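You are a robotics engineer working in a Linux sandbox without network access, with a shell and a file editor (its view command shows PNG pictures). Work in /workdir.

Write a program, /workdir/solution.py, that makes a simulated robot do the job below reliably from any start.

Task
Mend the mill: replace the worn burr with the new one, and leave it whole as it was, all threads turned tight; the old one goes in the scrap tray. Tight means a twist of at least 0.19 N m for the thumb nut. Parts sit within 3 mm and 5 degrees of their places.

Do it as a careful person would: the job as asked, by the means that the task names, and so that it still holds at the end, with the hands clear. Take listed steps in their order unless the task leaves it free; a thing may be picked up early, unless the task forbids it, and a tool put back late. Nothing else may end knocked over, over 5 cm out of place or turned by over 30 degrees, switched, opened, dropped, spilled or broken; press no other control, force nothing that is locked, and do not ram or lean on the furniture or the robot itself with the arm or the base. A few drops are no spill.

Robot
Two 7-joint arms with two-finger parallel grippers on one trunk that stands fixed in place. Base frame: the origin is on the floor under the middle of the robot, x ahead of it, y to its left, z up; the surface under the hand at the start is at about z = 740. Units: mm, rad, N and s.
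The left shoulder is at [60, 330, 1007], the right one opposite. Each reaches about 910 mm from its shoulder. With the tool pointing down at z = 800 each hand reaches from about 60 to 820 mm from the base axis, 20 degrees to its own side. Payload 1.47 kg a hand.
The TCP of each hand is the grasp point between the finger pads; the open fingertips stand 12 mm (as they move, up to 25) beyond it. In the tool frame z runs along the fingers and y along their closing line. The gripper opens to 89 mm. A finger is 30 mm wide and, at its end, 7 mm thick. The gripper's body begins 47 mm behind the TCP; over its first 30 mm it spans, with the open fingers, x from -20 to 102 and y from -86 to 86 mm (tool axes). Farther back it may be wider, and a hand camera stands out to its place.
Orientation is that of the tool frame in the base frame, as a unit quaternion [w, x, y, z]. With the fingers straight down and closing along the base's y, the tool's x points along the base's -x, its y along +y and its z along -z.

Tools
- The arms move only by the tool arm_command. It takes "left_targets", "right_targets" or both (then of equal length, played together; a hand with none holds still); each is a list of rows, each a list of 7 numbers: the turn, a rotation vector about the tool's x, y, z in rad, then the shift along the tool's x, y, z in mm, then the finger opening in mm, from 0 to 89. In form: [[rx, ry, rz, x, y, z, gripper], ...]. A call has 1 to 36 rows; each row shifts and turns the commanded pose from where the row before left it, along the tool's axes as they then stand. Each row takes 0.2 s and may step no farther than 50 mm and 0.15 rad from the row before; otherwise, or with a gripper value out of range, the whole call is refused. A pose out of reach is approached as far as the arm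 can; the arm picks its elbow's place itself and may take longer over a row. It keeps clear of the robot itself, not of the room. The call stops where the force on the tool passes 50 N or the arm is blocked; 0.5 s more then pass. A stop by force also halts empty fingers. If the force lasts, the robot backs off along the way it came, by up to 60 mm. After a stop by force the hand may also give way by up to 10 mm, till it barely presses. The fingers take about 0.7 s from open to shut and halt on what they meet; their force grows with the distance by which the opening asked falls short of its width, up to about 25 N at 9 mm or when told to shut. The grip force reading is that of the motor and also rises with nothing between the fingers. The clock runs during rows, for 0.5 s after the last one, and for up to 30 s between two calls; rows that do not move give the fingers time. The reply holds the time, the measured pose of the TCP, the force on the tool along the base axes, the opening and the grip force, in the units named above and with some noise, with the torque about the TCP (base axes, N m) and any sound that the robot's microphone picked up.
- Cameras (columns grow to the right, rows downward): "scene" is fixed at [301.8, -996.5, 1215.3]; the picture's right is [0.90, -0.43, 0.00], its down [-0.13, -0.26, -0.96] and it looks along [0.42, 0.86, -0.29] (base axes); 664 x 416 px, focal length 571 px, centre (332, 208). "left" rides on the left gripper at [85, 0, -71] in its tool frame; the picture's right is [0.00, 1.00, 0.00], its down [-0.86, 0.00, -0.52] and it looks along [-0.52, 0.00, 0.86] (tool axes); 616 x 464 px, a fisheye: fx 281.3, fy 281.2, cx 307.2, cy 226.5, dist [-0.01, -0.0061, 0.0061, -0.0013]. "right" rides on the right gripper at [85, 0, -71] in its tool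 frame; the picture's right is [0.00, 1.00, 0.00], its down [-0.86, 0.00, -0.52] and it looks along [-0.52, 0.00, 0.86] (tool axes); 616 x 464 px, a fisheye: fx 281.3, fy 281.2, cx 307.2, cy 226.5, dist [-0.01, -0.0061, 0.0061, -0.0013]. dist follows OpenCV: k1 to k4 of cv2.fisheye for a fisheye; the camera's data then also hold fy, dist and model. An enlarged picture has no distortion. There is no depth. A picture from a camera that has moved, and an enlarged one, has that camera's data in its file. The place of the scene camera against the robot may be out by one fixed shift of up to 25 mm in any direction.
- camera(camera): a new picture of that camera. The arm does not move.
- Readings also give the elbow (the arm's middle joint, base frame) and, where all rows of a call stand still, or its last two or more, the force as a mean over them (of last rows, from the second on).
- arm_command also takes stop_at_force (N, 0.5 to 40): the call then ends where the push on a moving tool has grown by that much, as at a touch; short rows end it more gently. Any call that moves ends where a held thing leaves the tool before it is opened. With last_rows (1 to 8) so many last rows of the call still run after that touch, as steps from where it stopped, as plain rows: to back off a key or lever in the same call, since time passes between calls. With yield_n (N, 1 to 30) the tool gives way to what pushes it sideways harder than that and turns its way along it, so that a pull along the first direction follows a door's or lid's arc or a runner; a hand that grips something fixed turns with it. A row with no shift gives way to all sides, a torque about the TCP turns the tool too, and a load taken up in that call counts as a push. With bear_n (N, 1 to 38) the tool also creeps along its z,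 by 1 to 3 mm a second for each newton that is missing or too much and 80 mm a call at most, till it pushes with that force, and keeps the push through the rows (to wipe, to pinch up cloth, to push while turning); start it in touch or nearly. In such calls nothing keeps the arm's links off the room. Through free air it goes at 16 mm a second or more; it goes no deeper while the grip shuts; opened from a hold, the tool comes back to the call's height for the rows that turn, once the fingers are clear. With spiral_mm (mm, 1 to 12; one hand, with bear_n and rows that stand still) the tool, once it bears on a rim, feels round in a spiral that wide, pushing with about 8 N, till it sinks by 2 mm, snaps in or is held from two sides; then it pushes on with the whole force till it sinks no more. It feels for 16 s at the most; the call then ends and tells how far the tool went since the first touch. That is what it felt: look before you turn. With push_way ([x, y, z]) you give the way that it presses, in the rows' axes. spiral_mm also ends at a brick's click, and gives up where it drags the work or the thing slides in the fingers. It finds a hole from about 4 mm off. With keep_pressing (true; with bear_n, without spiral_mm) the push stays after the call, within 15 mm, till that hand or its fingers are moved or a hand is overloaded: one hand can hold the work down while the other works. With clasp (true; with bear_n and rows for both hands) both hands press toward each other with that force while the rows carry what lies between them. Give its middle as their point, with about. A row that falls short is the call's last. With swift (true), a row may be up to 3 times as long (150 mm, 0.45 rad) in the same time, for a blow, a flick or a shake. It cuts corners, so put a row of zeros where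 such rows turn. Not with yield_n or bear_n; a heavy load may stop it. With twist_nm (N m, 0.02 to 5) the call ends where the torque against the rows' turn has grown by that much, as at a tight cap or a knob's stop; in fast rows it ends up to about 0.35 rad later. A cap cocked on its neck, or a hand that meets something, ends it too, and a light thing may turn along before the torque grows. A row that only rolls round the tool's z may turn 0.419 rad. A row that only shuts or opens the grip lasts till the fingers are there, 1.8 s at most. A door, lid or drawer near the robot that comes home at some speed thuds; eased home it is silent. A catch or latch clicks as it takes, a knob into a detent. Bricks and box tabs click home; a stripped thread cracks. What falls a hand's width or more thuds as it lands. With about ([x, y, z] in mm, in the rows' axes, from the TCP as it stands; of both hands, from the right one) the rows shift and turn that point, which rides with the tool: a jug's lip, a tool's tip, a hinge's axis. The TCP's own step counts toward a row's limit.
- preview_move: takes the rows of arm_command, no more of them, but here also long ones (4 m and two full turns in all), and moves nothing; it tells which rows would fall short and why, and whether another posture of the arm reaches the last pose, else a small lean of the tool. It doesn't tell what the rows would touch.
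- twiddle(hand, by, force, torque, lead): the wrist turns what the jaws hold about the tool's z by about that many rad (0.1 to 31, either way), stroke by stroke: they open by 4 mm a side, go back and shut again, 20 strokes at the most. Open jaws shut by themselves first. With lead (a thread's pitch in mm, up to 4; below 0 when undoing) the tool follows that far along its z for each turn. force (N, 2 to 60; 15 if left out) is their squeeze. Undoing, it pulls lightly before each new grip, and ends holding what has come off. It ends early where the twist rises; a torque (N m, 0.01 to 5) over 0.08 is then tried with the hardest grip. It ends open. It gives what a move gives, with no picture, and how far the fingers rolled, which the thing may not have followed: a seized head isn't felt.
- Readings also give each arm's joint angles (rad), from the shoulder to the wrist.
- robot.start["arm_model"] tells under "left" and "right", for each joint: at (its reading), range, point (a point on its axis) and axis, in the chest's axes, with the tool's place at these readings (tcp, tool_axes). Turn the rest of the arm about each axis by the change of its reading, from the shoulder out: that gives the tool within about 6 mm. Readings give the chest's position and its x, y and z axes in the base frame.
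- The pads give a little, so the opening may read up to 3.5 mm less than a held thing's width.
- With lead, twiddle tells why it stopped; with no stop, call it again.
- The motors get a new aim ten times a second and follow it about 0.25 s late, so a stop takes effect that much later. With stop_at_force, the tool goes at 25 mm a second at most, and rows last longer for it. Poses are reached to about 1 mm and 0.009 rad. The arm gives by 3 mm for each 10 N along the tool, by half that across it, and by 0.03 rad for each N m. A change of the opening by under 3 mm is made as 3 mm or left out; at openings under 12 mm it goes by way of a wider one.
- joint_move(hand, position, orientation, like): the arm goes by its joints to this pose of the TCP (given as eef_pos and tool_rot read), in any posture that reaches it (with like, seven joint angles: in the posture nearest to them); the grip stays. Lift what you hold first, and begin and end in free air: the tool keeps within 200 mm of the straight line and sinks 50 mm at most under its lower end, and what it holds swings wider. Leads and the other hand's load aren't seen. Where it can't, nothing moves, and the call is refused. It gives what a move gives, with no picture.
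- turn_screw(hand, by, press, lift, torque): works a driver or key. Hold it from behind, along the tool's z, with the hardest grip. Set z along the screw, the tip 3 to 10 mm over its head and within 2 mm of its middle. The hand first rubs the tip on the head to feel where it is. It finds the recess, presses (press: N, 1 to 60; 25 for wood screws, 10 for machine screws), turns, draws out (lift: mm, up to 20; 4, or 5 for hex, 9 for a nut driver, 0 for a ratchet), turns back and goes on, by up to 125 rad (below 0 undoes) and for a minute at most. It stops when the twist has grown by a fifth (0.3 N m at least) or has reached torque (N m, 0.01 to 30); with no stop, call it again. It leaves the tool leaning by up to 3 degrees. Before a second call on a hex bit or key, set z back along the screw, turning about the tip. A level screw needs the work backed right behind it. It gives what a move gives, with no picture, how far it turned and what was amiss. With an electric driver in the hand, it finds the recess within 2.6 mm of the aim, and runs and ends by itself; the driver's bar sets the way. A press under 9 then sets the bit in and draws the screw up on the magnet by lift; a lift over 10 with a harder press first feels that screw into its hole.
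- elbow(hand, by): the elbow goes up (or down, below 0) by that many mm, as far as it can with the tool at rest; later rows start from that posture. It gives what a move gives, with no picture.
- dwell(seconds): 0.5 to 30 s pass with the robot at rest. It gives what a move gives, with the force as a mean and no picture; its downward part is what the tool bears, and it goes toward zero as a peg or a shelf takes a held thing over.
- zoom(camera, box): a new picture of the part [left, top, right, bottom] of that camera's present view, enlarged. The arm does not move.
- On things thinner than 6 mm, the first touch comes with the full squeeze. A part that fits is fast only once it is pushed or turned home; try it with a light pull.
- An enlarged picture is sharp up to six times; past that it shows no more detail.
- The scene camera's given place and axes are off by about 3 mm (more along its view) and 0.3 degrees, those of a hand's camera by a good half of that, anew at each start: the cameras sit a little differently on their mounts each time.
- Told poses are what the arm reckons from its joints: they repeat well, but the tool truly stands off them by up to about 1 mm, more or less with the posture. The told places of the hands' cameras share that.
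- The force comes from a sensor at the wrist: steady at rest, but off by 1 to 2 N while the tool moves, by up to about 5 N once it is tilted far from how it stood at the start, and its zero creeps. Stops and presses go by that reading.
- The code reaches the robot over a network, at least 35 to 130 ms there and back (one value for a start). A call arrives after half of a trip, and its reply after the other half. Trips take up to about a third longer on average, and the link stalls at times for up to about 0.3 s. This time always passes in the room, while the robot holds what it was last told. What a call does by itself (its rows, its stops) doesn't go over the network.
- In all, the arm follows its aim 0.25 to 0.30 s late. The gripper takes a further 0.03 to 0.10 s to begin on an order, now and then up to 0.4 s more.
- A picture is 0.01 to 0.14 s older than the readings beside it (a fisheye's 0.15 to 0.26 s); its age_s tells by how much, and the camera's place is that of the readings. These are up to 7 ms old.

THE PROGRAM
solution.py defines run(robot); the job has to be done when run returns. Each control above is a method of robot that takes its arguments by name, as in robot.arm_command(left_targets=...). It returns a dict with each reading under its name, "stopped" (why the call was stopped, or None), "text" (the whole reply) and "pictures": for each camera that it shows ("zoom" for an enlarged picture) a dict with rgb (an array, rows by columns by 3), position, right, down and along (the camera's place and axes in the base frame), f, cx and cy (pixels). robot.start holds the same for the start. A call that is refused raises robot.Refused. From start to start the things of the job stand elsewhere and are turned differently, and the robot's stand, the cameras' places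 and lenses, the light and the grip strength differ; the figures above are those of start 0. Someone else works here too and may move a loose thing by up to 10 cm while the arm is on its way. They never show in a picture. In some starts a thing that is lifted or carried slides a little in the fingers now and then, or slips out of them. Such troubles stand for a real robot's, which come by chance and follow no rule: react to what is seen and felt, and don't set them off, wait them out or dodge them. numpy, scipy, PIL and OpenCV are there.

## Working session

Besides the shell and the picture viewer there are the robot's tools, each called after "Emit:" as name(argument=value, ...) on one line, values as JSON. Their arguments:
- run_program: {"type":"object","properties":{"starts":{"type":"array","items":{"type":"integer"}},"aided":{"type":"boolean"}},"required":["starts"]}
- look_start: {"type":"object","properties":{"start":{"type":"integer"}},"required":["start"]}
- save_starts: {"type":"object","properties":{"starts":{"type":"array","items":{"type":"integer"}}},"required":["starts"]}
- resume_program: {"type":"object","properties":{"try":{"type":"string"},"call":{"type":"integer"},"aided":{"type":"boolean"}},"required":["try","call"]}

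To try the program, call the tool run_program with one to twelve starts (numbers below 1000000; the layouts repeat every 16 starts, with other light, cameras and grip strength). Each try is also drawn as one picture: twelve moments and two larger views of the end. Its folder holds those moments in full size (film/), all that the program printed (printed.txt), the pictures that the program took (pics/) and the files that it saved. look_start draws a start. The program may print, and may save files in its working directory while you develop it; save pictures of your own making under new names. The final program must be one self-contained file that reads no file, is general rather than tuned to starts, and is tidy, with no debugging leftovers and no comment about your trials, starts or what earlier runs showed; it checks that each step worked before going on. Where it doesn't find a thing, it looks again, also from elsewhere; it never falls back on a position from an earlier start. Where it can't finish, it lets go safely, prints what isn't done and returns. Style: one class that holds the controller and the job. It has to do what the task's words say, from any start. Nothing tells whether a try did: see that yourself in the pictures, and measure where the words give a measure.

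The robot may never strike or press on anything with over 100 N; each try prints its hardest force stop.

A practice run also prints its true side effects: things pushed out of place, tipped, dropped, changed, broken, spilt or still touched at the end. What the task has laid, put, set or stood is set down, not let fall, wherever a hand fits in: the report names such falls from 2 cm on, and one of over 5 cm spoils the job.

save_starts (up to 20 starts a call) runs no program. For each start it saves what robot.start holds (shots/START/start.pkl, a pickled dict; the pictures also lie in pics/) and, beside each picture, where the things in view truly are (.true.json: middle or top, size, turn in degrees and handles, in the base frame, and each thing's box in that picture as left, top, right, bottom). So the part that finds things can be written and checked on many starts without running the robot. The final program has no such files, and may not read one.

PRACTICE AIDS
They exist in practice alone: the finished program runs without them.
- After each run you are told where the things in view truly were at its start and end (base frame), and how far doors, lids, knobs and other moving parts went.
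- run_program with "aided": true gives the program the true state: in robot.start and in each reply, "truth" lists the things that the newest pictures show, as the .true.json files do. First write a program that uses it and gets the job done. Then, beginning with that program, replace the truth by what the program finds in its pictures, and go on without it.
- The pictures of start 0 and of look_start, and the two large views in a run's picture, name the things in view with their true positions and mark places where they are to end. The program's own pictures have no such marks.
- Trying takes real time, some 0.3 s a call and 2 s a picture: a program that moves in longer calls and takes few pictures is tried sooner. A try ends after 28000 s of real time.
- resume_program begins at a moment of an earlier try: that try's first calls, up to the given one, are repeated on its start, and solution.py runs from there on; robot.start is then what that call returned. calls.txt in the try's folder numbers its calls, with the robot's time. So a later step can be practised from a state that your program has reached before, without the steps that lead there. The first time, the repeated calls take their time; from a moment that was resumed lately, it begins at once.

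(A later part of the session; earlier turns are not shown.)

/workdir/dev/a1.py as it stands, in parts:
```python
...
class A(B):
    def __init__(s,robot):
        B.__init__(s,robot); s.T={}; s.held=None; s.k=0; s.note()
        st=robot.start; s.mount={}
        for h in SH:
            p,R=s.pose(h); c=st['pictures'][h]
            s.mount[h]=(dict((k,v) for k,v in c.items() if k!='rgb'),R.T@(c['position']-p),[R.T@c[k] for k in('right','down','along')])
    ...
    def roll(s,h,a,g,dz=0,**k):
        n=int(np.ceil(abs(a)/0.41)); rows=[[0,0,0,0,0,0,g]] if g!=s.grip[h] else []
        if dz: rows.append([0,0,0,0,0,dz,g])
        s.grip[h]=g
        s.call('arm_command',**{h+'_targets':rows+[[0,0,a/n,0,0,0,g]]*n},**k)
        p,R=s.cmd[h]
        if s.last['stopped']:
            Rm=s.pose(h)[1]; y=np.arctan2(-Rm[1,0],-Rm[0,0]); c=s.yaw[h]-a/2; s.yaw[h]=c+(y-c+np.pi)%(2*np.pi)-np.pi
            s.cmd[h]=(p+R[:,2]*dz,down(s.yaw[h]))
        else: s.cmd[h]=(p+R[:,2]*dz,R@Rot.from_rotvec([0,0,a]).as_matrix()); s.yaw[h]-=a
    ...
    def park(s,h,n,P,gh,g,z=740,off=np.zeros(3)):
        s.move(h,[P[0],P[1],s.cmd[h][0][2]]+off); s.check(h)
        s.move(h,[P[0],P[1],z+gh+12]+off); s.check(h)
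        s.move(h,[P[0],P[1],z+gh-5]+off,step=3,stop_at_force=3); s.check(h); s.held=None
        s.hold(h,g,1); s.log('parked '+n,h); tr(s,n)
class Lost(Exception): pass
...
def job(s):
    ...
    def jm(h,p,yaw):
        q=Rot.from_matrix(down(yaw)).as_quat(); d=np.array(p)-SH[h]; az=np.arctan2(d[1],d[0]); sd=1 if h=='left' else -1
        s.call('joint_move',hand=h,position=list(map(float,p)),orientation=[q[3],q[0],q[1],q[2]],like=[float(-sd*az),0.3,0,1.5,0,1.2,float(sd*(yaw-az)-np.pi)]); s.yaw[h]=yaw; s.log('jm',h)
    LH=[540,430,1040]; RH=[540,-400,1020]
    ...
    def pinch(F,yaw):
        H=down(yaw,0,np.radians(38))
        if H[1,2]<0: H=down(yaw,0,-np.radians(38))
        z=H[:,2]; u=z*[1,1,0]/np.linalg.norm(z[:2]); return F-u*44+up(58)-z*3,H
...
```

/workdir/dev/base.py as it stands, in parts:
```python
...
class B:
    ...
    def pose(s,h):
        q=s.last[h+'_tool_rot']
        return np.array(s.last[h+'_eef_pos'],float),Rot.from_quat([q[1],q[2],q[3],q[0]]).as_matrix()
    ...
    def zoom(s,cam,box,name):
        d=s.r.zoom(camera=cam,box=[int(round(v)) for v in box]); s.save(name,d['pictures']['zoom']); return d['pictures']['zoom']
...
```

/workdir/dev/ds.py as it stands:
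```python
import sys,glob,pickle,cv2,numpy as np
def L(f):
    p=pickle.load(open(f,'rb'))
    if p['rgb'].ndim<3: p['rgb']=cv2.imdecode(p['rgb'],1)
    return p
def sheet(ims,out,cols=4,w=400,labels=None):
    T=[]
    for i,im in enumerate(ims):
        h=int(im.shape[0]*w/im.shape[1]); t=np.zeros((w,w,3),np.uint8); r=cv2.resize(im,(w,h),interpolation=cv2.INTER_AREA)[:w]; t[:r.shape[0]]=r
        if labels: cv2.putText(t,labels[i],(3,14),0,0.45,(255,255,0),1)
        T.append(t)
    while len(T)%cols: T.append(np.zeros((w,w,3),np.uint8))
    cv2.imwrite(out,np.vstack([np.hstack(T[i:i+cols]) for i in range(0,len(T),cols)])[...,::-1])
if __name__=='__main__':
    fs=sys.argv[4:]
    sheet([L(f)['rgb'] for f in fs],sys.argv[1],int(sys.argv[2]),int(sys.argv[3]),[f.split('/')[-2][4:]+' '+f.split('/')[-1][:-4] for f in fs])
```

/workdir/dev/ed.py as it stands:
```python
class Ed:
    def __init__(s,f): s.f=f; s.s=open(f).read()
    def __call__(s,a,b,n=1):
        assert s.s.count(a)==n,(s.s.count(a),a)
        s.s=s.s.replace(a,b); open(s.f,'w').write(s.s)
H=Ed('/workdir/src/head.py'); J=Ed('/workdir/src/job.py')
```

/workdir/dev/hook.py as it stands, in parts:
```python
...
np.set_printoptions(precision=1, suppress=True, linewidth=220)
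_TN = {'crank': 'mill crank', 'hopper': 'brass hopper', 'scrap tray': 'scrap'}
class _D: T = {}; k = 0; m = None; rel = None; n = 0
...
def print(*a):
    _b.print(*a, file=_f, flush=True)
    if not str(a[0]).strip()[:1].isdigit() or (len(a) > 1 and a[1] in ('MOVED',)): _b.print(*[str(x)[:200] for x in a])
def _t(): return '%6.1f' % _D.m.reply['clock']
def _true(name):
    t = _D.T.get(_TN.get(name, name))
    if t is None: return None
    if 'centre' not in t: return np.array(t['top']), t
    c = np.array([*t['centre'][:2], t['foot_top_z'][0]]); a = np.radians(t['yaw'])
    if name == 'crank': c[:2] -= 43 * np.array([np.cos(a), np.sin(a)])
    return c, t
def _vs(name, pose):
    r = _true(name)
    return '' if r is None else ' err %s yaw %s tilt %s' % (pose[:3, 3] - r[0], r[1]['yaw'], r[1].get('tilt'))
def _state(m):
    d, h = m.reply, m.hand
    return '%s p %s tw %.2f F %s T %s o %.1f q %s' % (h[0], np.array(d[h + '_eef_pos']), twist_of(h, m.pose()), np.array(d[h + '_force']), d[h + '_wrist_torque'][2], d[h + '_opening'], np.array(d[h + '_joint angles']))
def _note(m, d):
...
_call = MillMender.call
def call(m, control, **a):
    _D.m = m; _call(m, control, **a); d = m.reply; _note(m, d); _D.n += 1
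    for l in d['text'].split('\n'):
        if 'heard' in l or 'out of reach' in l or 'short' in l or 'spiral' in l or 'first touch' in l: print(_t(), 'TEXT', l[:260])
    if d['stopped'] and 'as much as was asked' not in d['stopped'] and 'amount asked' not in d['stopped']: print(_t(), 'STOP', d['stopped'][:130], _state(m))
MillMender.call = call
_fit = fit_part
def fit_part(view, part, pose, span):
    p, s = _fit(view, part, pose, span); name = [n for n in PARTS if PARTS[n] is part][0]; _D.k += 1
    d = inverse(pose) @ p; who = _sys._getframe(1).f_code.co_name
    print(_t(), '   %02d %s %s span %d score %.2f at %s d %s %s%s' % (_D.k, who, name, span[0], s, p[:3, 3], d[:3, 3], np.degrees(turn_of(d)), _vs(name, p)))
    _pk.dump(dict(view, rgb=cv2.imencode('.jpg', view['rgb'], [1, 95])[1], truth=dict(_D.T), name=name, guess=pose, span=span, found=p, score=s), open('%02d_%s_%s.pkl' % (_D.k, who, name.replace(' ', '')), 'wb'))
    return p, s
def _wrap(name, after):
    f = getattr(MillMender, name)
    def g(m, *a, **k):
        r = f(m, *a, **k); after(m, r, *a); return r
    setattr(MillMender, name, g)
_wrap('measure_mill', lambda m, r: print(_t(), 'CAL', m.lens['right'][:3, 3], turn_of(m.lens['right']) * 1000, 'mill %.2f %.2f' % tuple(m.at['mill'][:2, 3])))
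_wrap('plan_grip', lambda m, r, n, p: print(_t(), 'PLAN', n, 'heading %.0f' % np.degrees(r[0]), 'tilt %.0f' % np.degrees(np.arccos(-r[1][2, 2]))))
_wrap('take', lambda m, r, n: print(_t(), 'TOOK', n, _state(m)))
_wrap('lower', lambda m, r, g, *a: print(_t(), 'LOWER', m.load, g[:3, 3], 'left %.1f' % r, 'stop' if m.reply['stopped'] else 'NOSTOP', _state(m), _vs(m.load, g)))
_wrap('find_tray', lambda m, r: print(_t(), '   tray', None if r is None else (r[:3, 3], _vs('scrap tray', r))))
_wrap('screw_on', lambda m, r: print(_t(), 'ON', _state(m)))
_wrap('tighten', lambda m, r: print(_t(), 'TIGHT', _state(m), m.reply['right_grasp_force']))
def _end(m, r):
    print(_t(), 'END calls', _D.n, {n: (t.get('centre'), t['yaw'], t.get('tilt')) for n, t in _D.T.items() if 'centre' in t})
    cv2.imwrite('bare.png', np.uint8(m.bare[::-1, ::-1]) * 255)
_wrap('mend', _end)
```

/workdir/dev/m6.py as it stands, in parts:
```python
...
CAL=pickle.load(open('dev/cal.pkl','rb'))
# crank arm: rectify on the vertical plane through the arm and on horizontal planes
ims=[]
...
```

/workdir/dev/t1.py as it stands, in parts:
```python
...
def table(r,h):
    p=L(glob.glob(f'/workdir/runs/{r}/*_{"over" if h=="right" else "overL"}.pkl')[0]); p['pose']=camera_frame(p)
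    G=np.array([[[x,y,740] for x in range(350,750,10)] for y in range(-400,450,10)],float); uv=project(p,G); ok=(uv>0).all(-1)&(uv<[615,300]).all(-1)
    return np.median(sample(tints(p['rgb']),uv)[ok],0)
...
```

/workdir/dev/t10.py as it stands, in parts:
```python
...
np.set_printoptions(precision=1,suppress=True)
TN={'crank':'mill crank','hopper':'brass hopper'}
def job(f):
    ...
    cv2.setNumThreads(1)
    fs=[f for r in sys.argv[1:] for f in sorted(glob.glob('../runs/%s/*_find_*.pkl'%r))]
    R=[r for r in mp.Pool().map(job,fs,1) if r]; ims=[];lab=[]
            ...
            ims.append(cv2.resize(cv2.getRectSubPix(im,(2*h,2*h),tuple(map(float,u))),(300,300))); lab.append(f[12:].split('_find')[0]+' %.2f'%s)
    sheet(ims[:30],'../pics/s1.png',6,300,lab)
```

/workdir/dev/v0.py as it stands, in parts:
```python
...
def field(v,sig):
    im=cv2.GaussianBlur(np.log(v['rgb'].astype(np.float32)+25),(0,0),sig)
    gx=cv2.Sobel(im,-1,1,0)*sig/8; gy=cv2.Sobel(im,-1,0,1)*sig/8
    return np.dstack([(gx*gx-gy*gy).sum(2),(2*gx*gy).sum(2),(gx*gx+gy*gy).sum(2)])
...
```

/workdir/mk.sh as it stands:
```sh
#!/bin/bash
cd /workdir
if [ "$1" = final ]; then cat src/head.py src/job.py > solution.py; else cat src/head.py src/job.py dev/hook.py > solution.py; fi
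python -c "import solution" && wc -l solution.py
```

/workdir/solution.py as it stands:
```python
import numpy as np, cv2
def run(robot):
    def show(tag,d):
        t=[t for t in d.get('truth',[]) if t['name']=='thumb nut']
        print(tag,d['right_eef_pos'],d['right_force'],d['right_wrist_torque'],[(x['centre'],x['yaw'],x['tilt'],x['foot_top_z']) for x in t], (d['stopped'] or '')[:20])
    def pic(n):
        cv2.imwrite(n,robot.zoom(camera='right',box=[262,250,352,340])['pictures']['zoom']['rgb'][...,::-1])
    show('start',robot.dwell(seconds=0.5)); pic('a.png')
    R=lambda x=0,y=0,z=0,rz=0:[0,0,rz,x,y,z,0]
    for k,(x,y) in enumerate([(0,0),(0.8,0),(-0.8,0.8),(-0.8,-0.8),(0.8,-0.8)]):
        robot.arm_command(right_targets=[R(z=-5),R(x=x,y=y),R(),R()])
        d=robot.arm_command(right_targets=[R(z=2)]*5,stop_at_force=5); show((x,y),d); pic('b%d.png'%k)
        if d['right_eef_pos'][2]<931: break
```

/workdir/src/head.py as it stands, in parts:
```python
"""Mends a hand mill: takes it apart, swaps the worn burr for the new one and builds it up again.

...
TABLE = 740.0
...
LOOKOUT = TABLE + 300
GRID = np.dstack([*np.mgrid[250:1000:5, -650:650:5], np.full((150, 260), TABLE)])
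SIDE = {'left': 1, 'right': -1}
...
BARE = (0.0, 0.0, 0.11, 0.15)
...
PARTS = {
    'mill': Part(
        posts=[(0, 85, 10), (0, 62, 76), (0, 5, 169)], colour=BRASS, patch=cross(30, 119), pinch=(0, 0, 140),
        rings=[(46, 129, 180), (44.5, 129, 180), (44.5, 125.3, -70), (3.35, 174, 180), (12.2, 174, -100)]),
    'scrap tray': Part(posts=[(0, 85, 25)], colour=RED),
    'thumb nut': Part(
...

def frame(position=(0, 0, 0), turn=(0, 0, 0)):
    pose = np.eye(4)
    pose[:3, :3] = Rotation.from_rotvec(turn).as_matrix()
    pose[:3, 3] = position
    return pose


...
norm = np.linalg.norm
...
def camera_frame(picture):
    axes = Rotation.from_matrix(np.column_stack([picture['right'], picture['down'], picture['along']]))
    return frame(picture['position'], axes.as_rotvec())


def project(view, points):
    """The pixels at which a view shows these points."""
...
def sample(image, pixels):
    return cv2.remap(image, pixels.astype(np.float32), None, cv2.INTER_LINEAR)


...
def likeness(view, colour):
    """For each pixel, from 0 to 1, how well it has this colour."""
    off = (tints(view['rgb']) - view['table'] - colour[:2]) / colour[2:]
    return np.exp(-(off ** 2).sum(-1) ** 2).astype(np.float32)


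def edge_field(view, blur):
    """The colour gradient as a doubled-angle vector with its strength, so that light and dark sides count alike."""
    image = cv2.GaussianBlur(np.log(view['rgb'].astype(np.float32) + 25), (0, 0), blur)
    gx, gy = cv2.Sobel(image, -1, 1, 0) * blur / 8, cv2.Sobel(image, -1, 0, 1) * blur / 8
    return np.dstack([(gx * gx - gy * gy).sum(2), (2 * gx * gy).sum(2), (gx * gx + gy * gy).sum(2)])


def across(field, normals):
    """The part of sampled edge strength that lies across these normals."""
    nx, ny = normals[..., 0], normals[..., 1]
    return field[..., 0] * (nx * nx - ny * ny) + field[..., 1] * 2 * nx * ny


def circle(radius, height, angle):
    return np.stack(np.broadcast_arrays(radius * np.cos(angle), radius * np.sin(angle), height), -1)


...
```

```bash
cd /workdir/dev; cat ../runs/021_start20/pics/200_*.json 2>/dev/null | head -c 600; ls ../runs/021_start20/pics | tail -8; python - <<'E'
from ed import *
H('GRID = np.dstack([*np.mgrid[250:1000:5, -650:650:5], np.full((150, 260), TABLE)])','GRID = np.dstack([*np.mgrid[150:1050:5, -750:750:5], np.full((180, 300), TABLE)])')
H('''def across(field, normals):''','''def bare_cells(view):
    """The cells of the table's grid that a view shows bare."""
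    pixels = project(view, GRID)
    plain = sample(edge_field(view, 1.2), pixels)[..., 2] < 0.03 ** 2
    lit = sample(view['rgb'], pixels).max(-1) > 60
    return cv2.medianBlur(np.uint8(plain & lit & (sample(likeness(view, BARE), pixels) > 0.5)), 5)


def small_things(view, colour):
    """The places of small things of this colour that lie on bare table."""
    bare = bare_cells(view)
    coloured = np.uint8(sample(likeness(view, colour), project(view, GRID)) > 0.3) & (1 - bare)
    count, labels = cv2.connectedComponents(cv2.morphologyEx(coloured, cv2.MORPH_CLOSE, np.ones((3, 3), np.uint8)))
    for blob in (np.uint8(labels == label) for label in range(1, count)):
        inner, outer = (cv2.dilate(blob, np.ones((size, size), np.uint8)) for size in (7, 13))
        if 8 < blob.sum() < 250 and bare[outer > inner].mean() > 0.4:
            eye, shadow = view['pose'][:3, 3], GRID[blob > 0].mean(0)
            yield shadow + (eye - shadow) * 12 / (eye[2] - TABLE)


def across(field, normals):''')
E
cat > t11.py <<'E'
from ds import *
sys.path.insert(0,'../src'); from head import *
import json
np.set_printoptions(precision=0,suppress=True)
TN={'crank':'mill crank'}
ims=[]
for r in sys.argv[1:]:
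    last=L(sorted(glob.glob('../runs/%s/*_find_*.pkl'%r))[-1]); name=last['name']; t=np.array(last['truth'][TN.get(name,name)]['centre'])
    hand='left' if name=='worn burr' else 'right'; fs=sorted(glob.glob('../runs/%s/pics/*_zoom.json'%r)); seen=[]; out=[]
    for f in sorted(glob.glob('../runs/%s/pics/*_%s.json'%(r,hand)))[-42:]:
        v=json.load(open(f))
        if v['position'][2]<1080 or any(norm(np.subtract(v['position'],s))<20 for s in seen): continue
        seen.append(v['position']); v['rgb']=cv2.imread(f[:-4]+'png')[...,::-1].copy(); v['pose']=camera_frame(v); v['table']=last['table']
        C=np.array(list(small_things(v,PARTS[name].colour))).reshape(-1,3); d=norm((C-t)[:,:2],axis=1)
        out.append('%d:%s/%d'%(norm((v['pose'][:3,3]-t)[:2]),'%d'%d.min() if len(d) and d.min()<60 else '-',len(d)))
        if len(seen) in(2,6):
            im=v['rgb'].copy()
            for u in project(v,C): cv2.circle(im,tuple(map(int,u)),14,(0,255,0),1)
            ims+=[im,np.dstack([cv2.resize(bare_cells(v)[::-1,::-1]*255,(616,370),interpolation=0)]*3)][:1+(len(seen)==2)]
    print(r,name,t,' '.join(out))
sheet(ims,'../pics/s1.png',6,310)
E
python t11.py 021_start17 021_start18 021_start19 021_start20 016_start4 016_start7
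```

```text
142_zoom.json
142_zoom.png
145_right.json
145_right.png
146_zoom.json
146_zoom.png
147_zoom.json
147_zoom.png
021_start17 thumb nut [508. 104. 752.] 394:-/0 418:-/1 113:-/0 302:-/1 20:1/1 89:2/1 144:3/1 153:3/1 80:2/1 275:-/1 302:-/1 208:-/0 102:2/1 341:-/2 472:-/0 489:-/1 484:-/2
021_start18 thumb nut [251. 162. 752.] 292:-/0 548:-/0 372:-/0 448:-/0 250:3/1 212:2/1 237:2/2 311:3/1 414:-/0 383:-/0 365:3/1 516:-/1 459:-/0 565:-/1 564:-/0 661:-/1 676:-/1
021_start19 crank [ 685. -225.  753.] 420:-/2 188:-/1 275:-/1 117:-/1 91:41/1 70:39/1 243:41/2 261:39/1 143:-/1 47:39/2 351:40/1 273:40/2 196:40/1 115:-/1 407:40/1 517:-/1 325:40/1
021_start20 thumb nut [335. 103. 752.] 231:-/0 456:-/0 273:-/0 344:-/1 220:3/1 235:3/1 175:5/1 317:6/1 132:2/1 275:7/1 358:5/3 413:-/2 290:-/1 461:-/2 563:-/0 481:-/0 574:-/0
016_start4 new burr [ 627. -249.  757.] 362:55/4 125:48/1 285:-/2 172:55/3 114:54/3 87:4/3 280:-/3 100:5/3 194:4/3 118:24/1 221:-/3 333:1/6 118:9/3 211:9/1 416:-/2 337:-/3 514:-/3
016_start7 worn burr [504. 194. 757.] 230:-/2 120:-/0 55:-/0 186:-/2 121:7/1 148:7/2 60:7/4 265:7/2 235:7/3 223:-/0 196:8/2 179:-/0 232:7/2 362:24/3 244:-/0 432:-/1 303:7/1
```

View /workdir/pics/s1.png

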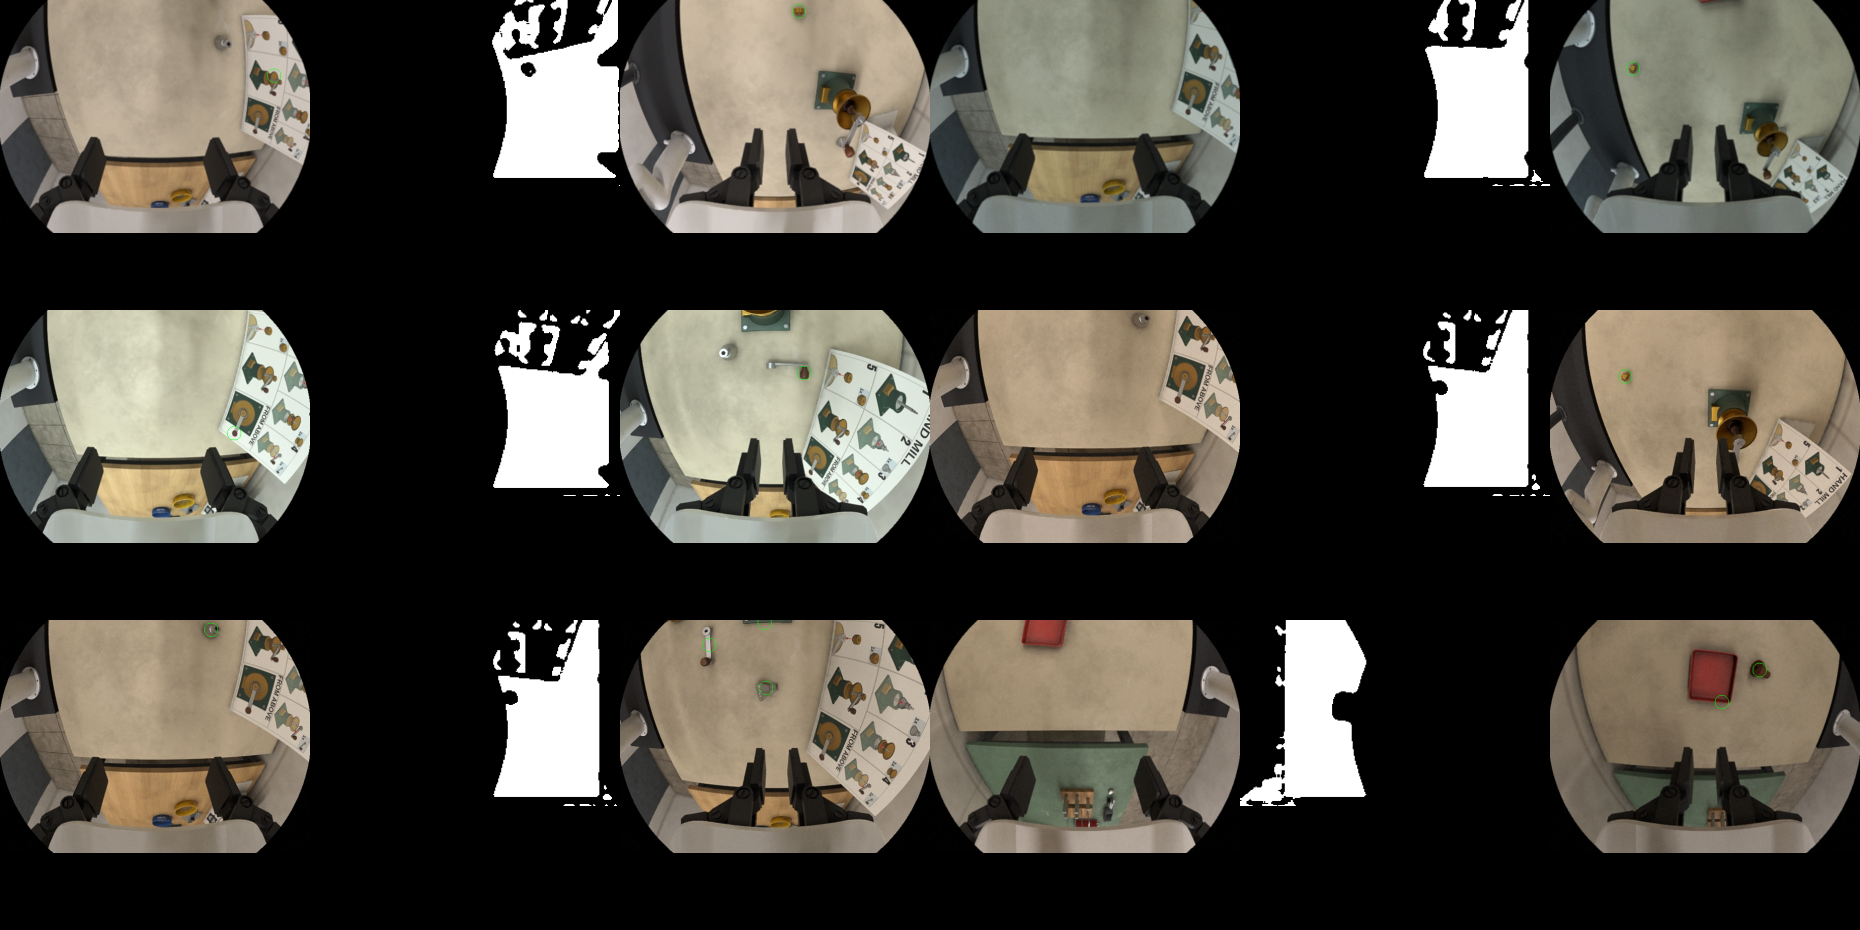

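```bash
cd /workdir; cat > src/head.py <<'E'
"""Mends a hand mill: takes it apart, swaps the worn burr for the new one and builds it up again.

Poses are 4 x 4 matrices in the base frame (mm, rad). A part's pose lies at the middle of its foot, with z
along its bore. Parts are found, on the table and in the fingers, by fitting their edges to the hand cameras'
pictures. A LookupError means that a part is not where it should be, and the step is tried again;
a RuntimeError ends the job.
"""
from dataclasses import dataclass

import cv2
import numpy as np
from scipy.optimize import least_squares
from scipy.spatial.transform import Rotation

TABLE = 740.0
ABOVE_MILL = TABLE + 183
LOOKOUT = TABLE + 300
GRID = np.dstack([*np.mgrid[150:1050:5, -750:750:5], np.full((180, 300), TABLE)])
SIDE = {'left': 1, 'right': -1}
STROKE = 2.0                    # the wrist's roll to either side in turning the nut
LEANS = np.radians([-20, 62])   # how far the hand can lean, toward its camera's side, close over the table
PITCH = 1.0                     # of the nut's thread
THREAD_START = 6.0              # the height over its seat at which the nut meets the thread
STACK = ('worn burr', 'hopper', 'crank', 'thumb nut')

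# Colours as log(R/G) and log(G/B) against the table's, each with its tolerance.
BARE = (0.0, 0.0, 0.11, 0.15)
BRASS = (0.24, 0.88, 0.22, 0.40)
BROWN = (0.31, 0.12, 0.16, 0.22)
STEEL = (-0.04, -0.07, 0.16, 0.25)
RED = (0.68, -0.08, 0.27, 0.20)


@dataclass
class Part:
    """The shape and look of a thing, and how it is held."""
    colour: tuple
    posts: list                 # upright cylinders that enclose it: x, radius, height
    patch: list = ()            # points that show the colour
    rings: list = ()            # round edges seen from above: radius, height, half arc (below 0: far side), lobes
    lines: list = ()            # straight edges
    brim: tuple = (0, 0)        # radius and height of a top that hides the edges under it
    bodies: list = ()           # its round bodies: x, and the corners (radius, height) of a cut, anticlockwise
    spin: float = 0.0           # how far it can turn about its bore before it looks the same
    seat: float = 0.0           # the height of its foot on the mill
    play: tuple = (0.5, 0.5, 8, 0, 0)       # how far it may shift and tilt there
    slack: tuple = (9, 1.5, 9, 0, 0.35)     # how far it may shift and tilt in the fingers
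    pinch: tuple = (0, 0, 0)    # where the pads meet it
    depth: float = 0.0          # how far beyond the TCP that is
    roll: float = 0.0           # the hand's sideways lean
    heading: float = np.pi / 2  # the hand's usual yaw, toward its own side
    leans: tuple = (0,)         # the forward leans of the hand that the hold allows, in degrees
    gap: float = 48             # the opening on the way in
    width: tuple = (20, 28)     # the opening in a good hold
    rests: list = ()            # the turns in which it can lie after a fall, in degrees
    handle: tuple = (0, 0, 0)   # where the pads meet it then

    @property
    def extent(self):
        return max(x + radius for x, radius, _ in self.posts)


def cross(radius, height):
    return [(radius, 0, height), (-radius, 0, height), (0, radius, height), (0, -radius, height)]


BURR = dict(
    posts=[(0, 24, 46)], patch=[*cross(8, 46), (0, 0, 12)],
    rings=[(5.35, 46, 180), (10.15, 46, 180), (11, 45, 90), (23.6, 1.5, 85)],
    bodies=[(0, [(5.35, 0), (22.5, 0), (23.6, 1.5), (12.5, 30), (11, 30), (11, 45.5), (5.35, 46)])],
    seat=65, play=(0.5, 0.5, 1, 0, 0), pinch=(0, 0, 39), depth=21, leans=(0, 10, 20, 30), gap=52, width=(17, 26),
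    rests=[(0, 107, 0)], handle=(0, 0, 45))
ARM = dict(
    colour=BROWN, posts=[(0, 12, 14), (43, 20, 6), (86, 12, 38)], patch=[(86, 0, 14), (86, 0, 20), (86, 0, 26)],
    spin=np.pi, seat=143, pinch=(0, 0, 8))
ARM_EDGES = [((20, 7, 5.5), (72, 7, 5.5)), ((20, -7, 5.5), (72, -7, 5.5))]
PARTS = {
    'mill': Part(
        colour=BRASS, posts=[(0, 85, 10), (0, 62, 76), (0, 5, 169)], patch=cross(30, 119), pinch=(0, 0, 140),
        rings=[(46, 129, 180), (44.5, 129, 180), (44.5, 125.3, -70), (3.35, 174, 180), (12.2, 174, -100)]),
    'scrap tray': Part(colour=RED, posts=[(0, 85, 25)]),
    'thumb nut': Part(
        colour=BRASS, posts=[(0, 13, 17)], patch=cross(8, 15),
        rings=[(3.35, 17, 180), (12.12, 17, 180, 0.35), (12.6, 5.7, 70, 0.35)],
        bodies=[(0, [(3.35, 0), (8, 0), (8, 5), (12.7, 5.3), (12.7, 17), (3.35, 17)])],
        spin=0.3, seat=157, play=(0.5, 0.5, 12, 0, 0), pinch=(0, 0, 11), depth=16,
        rests=[(0, 47, 0), (0, 90, 0), (0, 180, 0)], handle=(0, 0, 11)),
    'crank': Part(
        rings=[(4.9, 14, 125), (11.8, 14, 180), (11.8, 0.1, 70)], lines=[*ARM_EDGES, ((3.3, -2.8, 14), (3.3, 2.8, 14))],
        bodies=[(0, [(4.9, 0), (11.8, 0), (11.8, 14), (4.9, 14)]),
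                (86, [(0, 6), (7, 6), (7.5, 13), (12, 24), (12, 33), (10.5, 36.5), (7, 38), (0, 38)])],
        play=(1.2, 1.2, 14, 0, 0.1), depth=18.5, rests=[(82, 0, 0), (-82, 0, 0)], handle=(86, 0, 27), **ARM),
    'crank arm': Part(lines=ARM_EDGES, play=(0, 0, 0, 0, 0), **ARM),
    'hopper': Part(
        colour=BRASS, posts=[(0, 46, 60)], patch=cross(30, 50), brim=(45.5, 60),
        rings=[(46, 60, 180), (44.5, 60, 180), (44.5, 56.3, -80), (46, 56, 60), (37, 8, 60), (37, 12, 90),
               (28, 14, 60)],
        bodies=[(0, [(25, 0), (29, 0), (29, 8), (37, 8), (37, 12), (28, 14), (46, 56), (46, 60), (44.5, 60)])],
        seat=69, play=(8, 8, 0, 0, 0), slack=(8, 8, 8, 0.2, 0.2), pinch=(0, 43, 58), depth=3,
        roll=np.radians(38), heading=np.radians(170), gap=26, width=(4, 13)),
    'worn burr': Part(colour=BROWN, **BURR),
    'new burr': Part(colour=STEEL, **BURR),
}


# Poses

inverse = np.linalg.inv
norm = np.linalg.norm


def frame(position=(0, 0, 0), turn=(0, 0, 0)):
    pose = np.eye(4)
    pose[:3, :3] = Rotation.from_rotvec(turn).as_matrix()
    pose[:3, 3] = position
    return pose


DOWN = frame(turn=(0, np.pi, 0))
BACK = frame((0, 0, -55))


def standing(xy, z, yaw=0.0):
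    return frame((xy[0], xy[1], z), (0, 0, yaw))


def raised(pose, by):
    return frame((0, 0, by)) @ pose


def at_height(pose, z):
    return raised(pose, z - pose[2, 3])


def carried(pose, points):
    return np.asarray(points, float) @ pose[:3, :3].T + pose[:3, 3]


def apart(pose, other):
    return norm((pose - other)[:2, 3])


def turn_of(pose):
    return Rotation.from_matrix(pose[:3, :3]).as_rotvec()


def yaw_of(pose):
    return np.arctan2(-pose[0, 1], pose[1, 1])


def lean_of(tool):
    """How far the fingers lean from straight down toward the camera's side."""
    return np.arctan2(tool[2, 0], -tool[2, 2])


def wrapped(angle):
    return (angle + np.pi) % (2 * np.pi) - np.pi


def tipped(place):
    return place[2, 2] < 0.94


def lying(place):
    return abs(place[2, 2]) < 0.94


def on_mill(place):
    return place[2, 3] > TABLE + 45


# Shapes

def circle(radius, height, angle):
    return np.stack(np.broadcast_arrays(radius * np.cos(angle), radius * np.sin(angle), height), -1)


def line(start, end):
    """Points along a line, each with a close neighbour: shape (2, n, 3)."""
    run = np.subtract(end, start)
    shares = np.linspace(0, 1, int(4 + norm(run) / 4)) + [[0], [0.002]]
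    return start + shares[..., None] * run


def skin(part):
    """Points all over a part."""
    angle = np.radians(np.arange(0, 360, 45))
    return np.vstack([circle(*corner, angle) + (x, 0, 0) for x, cut in part.bodies for corner in cut]
                     + [line(*ends)[0, ::4] for ends in part.lines])


def inside(part, points):
    """Which points lie within the round bodies of a part."""
    within = np.zeros(points.shape[:-1], bool)
    for x, cut in part.bodies:
        radius, z = np.hypot(points[..., 0] - x, points[..., 1]), points[..., 2]
        for (r0, z0), (r1, z1) in zip(cut, cut[1:] + cut[:1]):
            within ^= ((z0 > z) != (z1 > z)) & (radius + 0.1 < r0 + (r1 - r0) * (z - z0) / (z1 - z0 or 1))
    return within


def resting(part, place, floor=TABLE):
    return raised(place, floor - carried(place, skin(part))[:, 2].min())


def resting_poses(part, xy):
    """The poses, in steps of 30 degrees, in which a part may have come to rest with its handle over a point."""
    for rest in [(0, 0, 0), *part.rests]:
        turned = frame(turn=np.radians(rest)) @ frame(np.negative(part.handle))
        for yaw in range(0, 360, 30 if lying(turned) or part.lines else 360):
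            yield resting(part, standing(xy, 0, np.radians(yaw)) @ turned)


def level_axes(part, place):
    """Level axes at the point where a part is taken; a lying part's bore lies over their x."""
    *xy, z = carried(place, part.handle if tipped(place) else (0, 0, part.pinch[2]))
    return standing(xy, z, np.arctan2(place[1, 2], place[0, 2]) if lying(place) else yaw_of(place))


def hand_shape(opening):
    """Balls (x, y, z, radius) in the tool frame that stand for the fingers, the gripper's body and the wrist."""
    tips = [(x, side * (opening / 2 + 4), 20, 5) for x in (-10, 0, 10) for side in (-1, 1)]
    knuckles = [(0, side * (opening / 2 + 18), -30, 18) for side in (-1, 1)]
    body = [(x, y, z, 20) for z in (-67, -120, -180) for x in range(14 + z // 4, 100, 28) for y in (-50, -17, 17, 50)]
    return np.array(tips + knuckles + body + [(0, 0, -250, 55)], float)


def part_shape(part):
    return np.pad(skin(part), ((0, 0), (0, 1)))


def placed(pose, balls):
    return np.column_stack([carried(pose, balls[:, :3]), balls[:, 3]])


def distances(balls, posts):
    """How far each ball lies beside, and how far above, each post (x, y, top, radius)."""
    beside = norm(balls[:, None, :2] - posts[:, :2], axis=-1) - balls[:, 3:] - posts[:, 3]
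    return beside, balls[:, 2:3] - balls[:, 3:] - posts[:, 2]


def room(pose, balls, posts):
    return np.maximum(*distances(placed(pose, balls), posts)).min(initial=np.inf)


# Pictures

def camera_frame(picture):
    axes = Rotation.from_matrix(np.column_stack([picture['right'], picture['down'], picture['along']]))
    return frame(picture['position'], axes.as_rotvec())


def project(view, points):
    """The pixels at which a view shows these points."""
    x, y, z = np.moveaxis((points - view['pose'][:3, 3]) @ view['pose'][:3, :3], -1, 0)
    if view.get('model') == 'fisheye':
        radius = np.hypot(x, y)
        angle = np.arctan2(radius, z)
        scale = angle * np.polyval([*view['dist'][::-1], 1], angle ** 2) / np.maximum(radius, 1e-9)
    else:
        scale = 1 / np.maximum(z, 1e-3)
    return np.stack([view['cx'] + view['f'] * x * scale, view['cy'] + view.get('fy', view['f']) * y * scale], -1)


def sample(image, pixels):
    return cv2.remap(image, pixels.astype(np.float32), None, cv2.INTER_LINEAR)


def tints(rgb):
    level = np.log(cv2.GaussianBlur(rgb, (0, 0), 1.2).astype(np.float32) + 6)
    return level[..., :2] - level[..., 1:]


def likeness(view, colour):
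    """For each pixel, from 0 to 1, how well it has this colour."""
    off = (tints(view['rgb']) - view['table'] - colour[:2]) / colour[2:]
    return np.exp(-(off ** 2).sum(-1) ** 2).astype(np.float32)


def edge_field(view, blur):
    """The colour gradient as a doubled-angle vector with its strength, so that light and dark sides count alike."""
    image = cv2.GaussianBlur(np.log(view['rgb'].astype(np.float32) + 25), (0, 0), blur)
    gx, gy = cv2.Sobel(image, -1, 1, 0) * blur / 8, cv2.Sobel(image, -1, 0, 1) * blur / 8
    return np.dstack([(gx * gx - gy * gy).sum(2), (2 * gx * gy).sum(2), (gx * gx + gy * gy).sum(2)])


def across(field, normals):
    """The part of sampled edge strength that lies across these normals."""
    nx, ny = normals[..., 0], normals[..., 1]
    return field[..., 0] * (nx * nx - ny * ny) + field[..., 1] * 2 * nx * ny


def bare_cells(view):
    """The cells of the table's grid that a view shows bare."""
    pixels = project(view, GRID)
    plain = sample(edge_field(view, 1.2), pixels)[..., 2] < 0.03 ** 2
    lit = sample(view['rgb'], pixels).max(-1) > 60
    return cv2.medianBlur(np.uint8(plain & lit & (sample(likeness(view, BARE), pixels) > 0.5)), 5)


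def small_things(view, colour):
    """The places of small things of this colour that lie on the bare table or in the tray."""
    pixels, eye = project(view, GRID), view['pose'][:3, 3]
    ground = bare_cells(view) | (sample(likeness(view, RED), pixels) > 0.3)
    coloured = (sample(likeness(view, colour), pixels) > 0.3) & (1 - ground)
    count, labels = cv2.connectedComponents(cv2.morphologyEx(coloured, cv2.MORPH_CLOSE, np.ones((3, 3), np.uint8)))
    for blob in (np.uint8(labels == label) for label in range(1, count)):
        inner, outer = (cv2.dilate(blob, np.ones((size, size), np.uint8)) for size in (7, 13))
        if 8 < blob.sum() < 400 and ground[outer > inner].mean() > 0.4:
            shadow = GRID[blob > 0].mean(0)
            yield shadow + (eye - shadow) * 12 / (eye[2] - TABLE)


def top_edges(part, eye):
    """The round edges of an upright part that show from a point in its frame."""
    for radius, height, half, *lobe in part.rings:
        count = int(np.clip(np.sqrt(radius) * abs(half) / 18, 10, 48)) * (1 + len(lobe))
        angle = np.arctan2(eye[1], eye[0]) + np.pi * (half < 0) + np.radians(half) * np.linspace(-1, 1, count + 1)
        angle = (angle[1:] + angle[:-1]) / 2 + [[0], [0.01]]
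        yield circle(radius + sum(lobe) * np.cos(18 * angle), height, angle)


def side_edges(part, eye):
    """The sharp corners and the silhouette of a part's round bodies, from any point in its frame."""
    for x, cut in part.bodies:
        cut, toward, distance = np.array(cut, float), np.arctan2(eye[1], eye[0] - x), np.hypot(eye[1], eye[0] - x)
        runs = np.roll(cut, -1, 0) - cut
        normals = runs[:, ::-1] * [1, -1] / norm(runs, axis=1, keepdims=True)
        outward, needed = normals[:, 0] * distance, (normals * (cut - (0, eye[2]))).sum(1)
        for i, (radius, height) in enumerate(cut):
            angle = np.linspace(-np.pi, np.pi, int(8 * np.sqrt(radius)), endpoint=False)
            before, after = (outward[face] * np.cos(angle) > needed[face] for face in (i - 1, i))
            shown = (before != after) | before & (normals[i - 1] @ normals[i] < 0.6)
            yield circle(radius, height, toward + angle[shown] + [[0], [0.01]]) + (x, 0, 0)
            if abs(needed[i]) < outward[i] and runs[i, 1] > 3:
                for angle in toward + np.arccos(needed[i] / outward[i]) * np.array([-1, 1]):
                    yield line(*(circle(*cut[i] + share * runs[i], angle) + (x, 0, 0) for share in (0.15, 0.85)))


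def outline(part, pose, view):
    """Points on those edges of a part that the view can show, each with a close neighbour: shape (2, n, 3)."""
    eye = carried(inverse(pose), view['pose'][:3, 3])
    from_above = not tipped(pose) and eye[2] > np.hypot(*eye[:2]) / 2
    edges = top_edges if from_above else side_edges
    pairs = np.concatenate([*edges(part, eye), *(line(*ends) for ends in part.lines)], 1)
    points, rays = pairs[0], np.linspace(pairs[0], eye, 200)[1:]
    x, y, z = np.moveaxis(carried(inverse(view['tool']) @ pose, rays), -1, 0)
    y = abs(y) - view['opening'] / 2 - 1.5
    hidden = ((abs(x) < 13) & (z < 25) & (y > 0) & (y < 8 + (25 - z) / 2)).any(0)
    if from_above:
        radius, top = part.brim
        crossing = points + (eye - points) * (top - points[:, 2:]) / (eye[2] - points[:, 2:])
        hidden |= (points[:, 2] < top - 3.8) & (norm(crossing[:, :2], axis=1) < radius)
    else:
        hidden |= inside(part, rays).any(0)
    return pairs[:, ~hidden] if (~hidden).sum() > 20 else pairs


def shifted(points, axes, moves):
    """Points given in some axes, in the base frame after each small move (shift and turn) in those axes."""
    turns = Rotation.from_rotvec(moves[:, 3:]).as_matrix().transpose(0, 2, 1)
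    return carried(axes, points[..., None, :, :] @ turns + moves[:, None, :3])


def traced(view, pairs):
    """Pixels and picture normals of pairs of neighbouring edge points."""
    pixels, beside = project(view, pairs)
    normals = (beside - pixels)[..., ::-1] * [1, -1]
    return pixels, normals / (norm(normals, axis=-1, keepdims=True) + 1e-12)


def nearest_edges(field, pixels, normals, reach):
    """The strongest edge within reach of each pixel along its normal, and a weight for how clear it is."""
    steps = np.linspace(-reach, reach, 21)
    found = sample(field, pixels[:, None] + steps[:, None] * normals[:, None])
    strength = np.sqrt(np.maximum(0, across(found, normals[:, None])))
    before, here, after = strength[:, :-2], strength[:, 1:-1], strength[:, 2:]
    peaks = here * (here > before) * (here >= after)
    best = np.arange(len(pixels)), (peaks * np.exp(-(steps[1:-1] / reach) ** 2)).argmax(1)
    bend = np.minimum(before[best] - 2 * here[best] + after[best], -1e-9)
    offset = steps[1:-1][best[1]] + reach / 10 * np.clip((before[best] - after[best]) / (2 * bend), -0.5, 0.5)
    return pixels + offset[:, None] * normals, peaks[best] ** 2 / (found[:, 1:-1, 2][best] + 0.02 ** 2)


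def fit_part(view, part, pose, span, axes=None):
    """Searches round a pose, by the span of three shifts and three turns in level axes, for the best fit of a part.

    Gives that pose and its score: the share of the part's edges that show there, less if the colour is wrong.
    """
    span, axes = np.array(span, float), level_axes(part, pose) if axes is None else axes
    pairs, patch = (carried(inverse(axes) @ pose, points) for points in (outline(part, pose, view), part.patch))
    colour, random = likeness(view, part.colour), np.random.default_rng(0)
    scale = view['f'] / norm((axes - view['pose'])[:3, 3])
    fields = {blur: edge_field(view, max(0.9, blur * scale)) for blur in (1.4, 0.8, 0.4, 0.2)}
    probes = np.vstack([np.zeros(6), np.eye(6) * 1e-3])

    def score(moves, blur, every=1):
        pixels, normals = traced(view, shifted(pairs[:, ::every], axes, moves))
        found = sample(fields[blur], pixels)
        tint = sample(colour, project(view, shifted(patch, axes, moves))).mean(1)
        return (across(found, normals) / (found[..., 2] + 0.025 ** 2)).mean(1) - np.maximum(0, 0.35 - tint)

    def settled(move, first):
        for blur, reach in ((0.8, 2.5), (0.4, 1.6), (0.4, 1.0), (0.2, 0.7), (0.2, 0.5), (0.2, 0.5))[first:]:
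            pixels, normals = traced(view, shifted(pairs, axes, move + probes))
            found, weight = nearest_edges(fields[blur], pixels[0], normals[0], max(2.0, reach * scale))
            miss = ((pixels - found) * normals[0]).sum(-1)
            weight = weight / np.hypot(1, miss[0] / max(1.0, blur * scale))
            slopes = (miss[1:] - miss[0]).T * 1e3 * span * weight[:, None]
            step = np.linalg.solve(slopes.T @ slopes + 4 * np.eye(6), slopes.T @ (miss[0] * weight))
            move = np.clip(move - span * step, -span, span)
        return move

    moves = random.uniform(-1, 1, (int(6000 + 1.5 * span[0] * span[1]), 6)) * span
    scores = np.concatenate([score(some, 1.4, 2) for some in np.array_split(moves, len(moves) // 3000)])
    close = moves[:4000] * random.uniform(0, 1, (4000, 1)) ** np.array([1, 1, 1, 1, 1, 0])
    seeds = [np.zeros(6), *close[np.argsort(-score(close, 0.4, 2))[:3]]]
    moves = np.repeat(moves[np.argsort(-scores)[:100]], 40, 0)
    moves = np.clip(moves + random.normal(size=moves.shape) * [1, 1, 1, 0.025, 0.025, 0.025], -span, span)
    moves[::2, 5] = random.uniform(-1, 1, len(moves) // 2) * span[5]
    moves = moves[np.argsort(-score(moves, 0.8, 2))]
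    while len(moves) and len(seeds) < 22:
        seeds.append(moves[0])
        moves = moves[norm((moves - moves[0]) * [1, 1, 1, 30, 30, 30], axis=1) > 1.5]
    moves = np.array([settled(seed, first) for seed in seeds for first in (0, 3)])
    scores = (score(moves, 0.2) + score(moves, 0.4)) / 2
    move = moves[scores.argmax()]
    return axes @ frame(move[:3], move[3:]) @ inverse(axes) @ pose, scores.max()


def fit_at_rest(view, part, pose, span):
    """Fits a part that rests on the mill, or on the table within span of a pose."""
    play = part.play if on_mill(pose) else (span, span, 0, 0, 0.1 * lying(pose))
    return fit_part(view, part, pose, (*play, 0.27 if tipped(pose) else part.spin))


def best(fits):
    return max(fits, key=lambda fit: fit[1])


# Arms

def grip_on(part, lean=0.0):
    """The tool's pose in the frame of an upright part."""
    return frame(part.pinch) @ DOWN @ frame(turn=(part.roll, lean, 0)) @ frame((0, 0, -part.depth))


def grips(part, place):
    """Tool poses that take a part. A tipped one is taken across its bore, with the fingertips just over the table."""
    axes = level_axes(part, place)
    x, y, z = axes[:3, 3]
    two_ways = lying(place) or part.lines
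    for heading in yaw_of(axes) + np.array([0, np.pi]) if two_ways else np.radians(np.arange(0, 360, 10)):
        for lean in np.radians((-20, -10, 0, 15, 30) if tipped(place) else part.leans):
            if tipped(place):
                back = 25 + (TABLE + 2 + 15 * abs(np.sin(lean)) - z) / np.cos(lean)
                yield standing((x, y), z, heading) @ DOWN @ frame(turn=(0, lean, 0)) @ frame((0, 0, -back))
            else:
                yield standing((x, y), place[2, 3], heading) @ grip_on(part, lean)


def overlean(hold):
    """How much farther than it can the hand would have to lean to stand its load upright."""
    return lean_of(hold) - np.clip(lean_of(hold), *LEANS)


def from_shoulder(hand, pose):
    return pose[:3, 3] - (60, SIDE[hand] * 330, 1007)


def bearing(hand, pose):
    x, y, _ = from_shoulder(hand, pose)
    return np.arctan2(y, x)


def heading_of(tool):
    return yaw_of(tool @ DOWN)


def twist_of(hand, tool):
    """How far the hand is rolled from the middle of its wrist's range."""
    return wrapped(heading_of(tool) - bearing(hand, tool) - np.pi)


def overreach(hand, tool):
    """By how much the arm is too short for a pose; below 0 it reaches."""
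    offset, along = from_shoulder(hand, tool), tool[:3, 2]
    outward = np.cross((offset[1], -offset[0], 0), along)
    return norm(offset - 247 * along - 76 * outward / norm(outward)) - 638


def strain(hand, tool):
    """A cost for a pose that is too far, too near, across the trunk or at the end of the wrist's roll."""
    return (10 * max(0, overreach(hand, tool)) + 3 * max(0, 300 - norm(from_shoulder(hand, tool)[:2]))
            + 1500 * max(0, -SIDE[hand] * bearing(hand, tool) - 1.05)
            + 200 * max(0, abs(twist_of(hand, tool)) - 2) + 2000 * max(0, abs(twist_of(hand, tool)) - 2.4))


def within_reach(hand, tool):
    """The pose, drawn toward the shoulder as far as the arm needs."""
    while overreach(hand, tool) > 0:
        tool = frame(from_shoulder(hand, tool) * (-0.01, -0.01, 0)) @ tool
    return tool


def straight_way(hand, start, end, step):
    """Poses from start to end in a straight line, rolling the way round that the wrist allows."""
    swing = bearing(hand, end) + twist_of(hand, end) - bearing(hand, start) - twist_of(hand, start)
    lean = turn_of(inverse(start) @ frame(turn=(0, 0, -swing)) @ end)
    count = int(max(norm((end - start)[:3, 3]) / step, (abs(swing) + norm(lean)) / 0.145)) + 1
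    poses = []
    for share in np.linspace(0, 1, count + 1):
        poses.append(frame(turn=(0, 0, swing * share)) @ start @ frame(turn=lean * share))
        poses[-1][:3, 3] = (start + share * (end - start))[:3, 3]
    return poses
E
cat > src/job.py <<'E'


class MillMender:
    """Controls both arms and does the job. The right hand works on the mill, the left one serves the scrap tray."""

    def __init__(self, robot):
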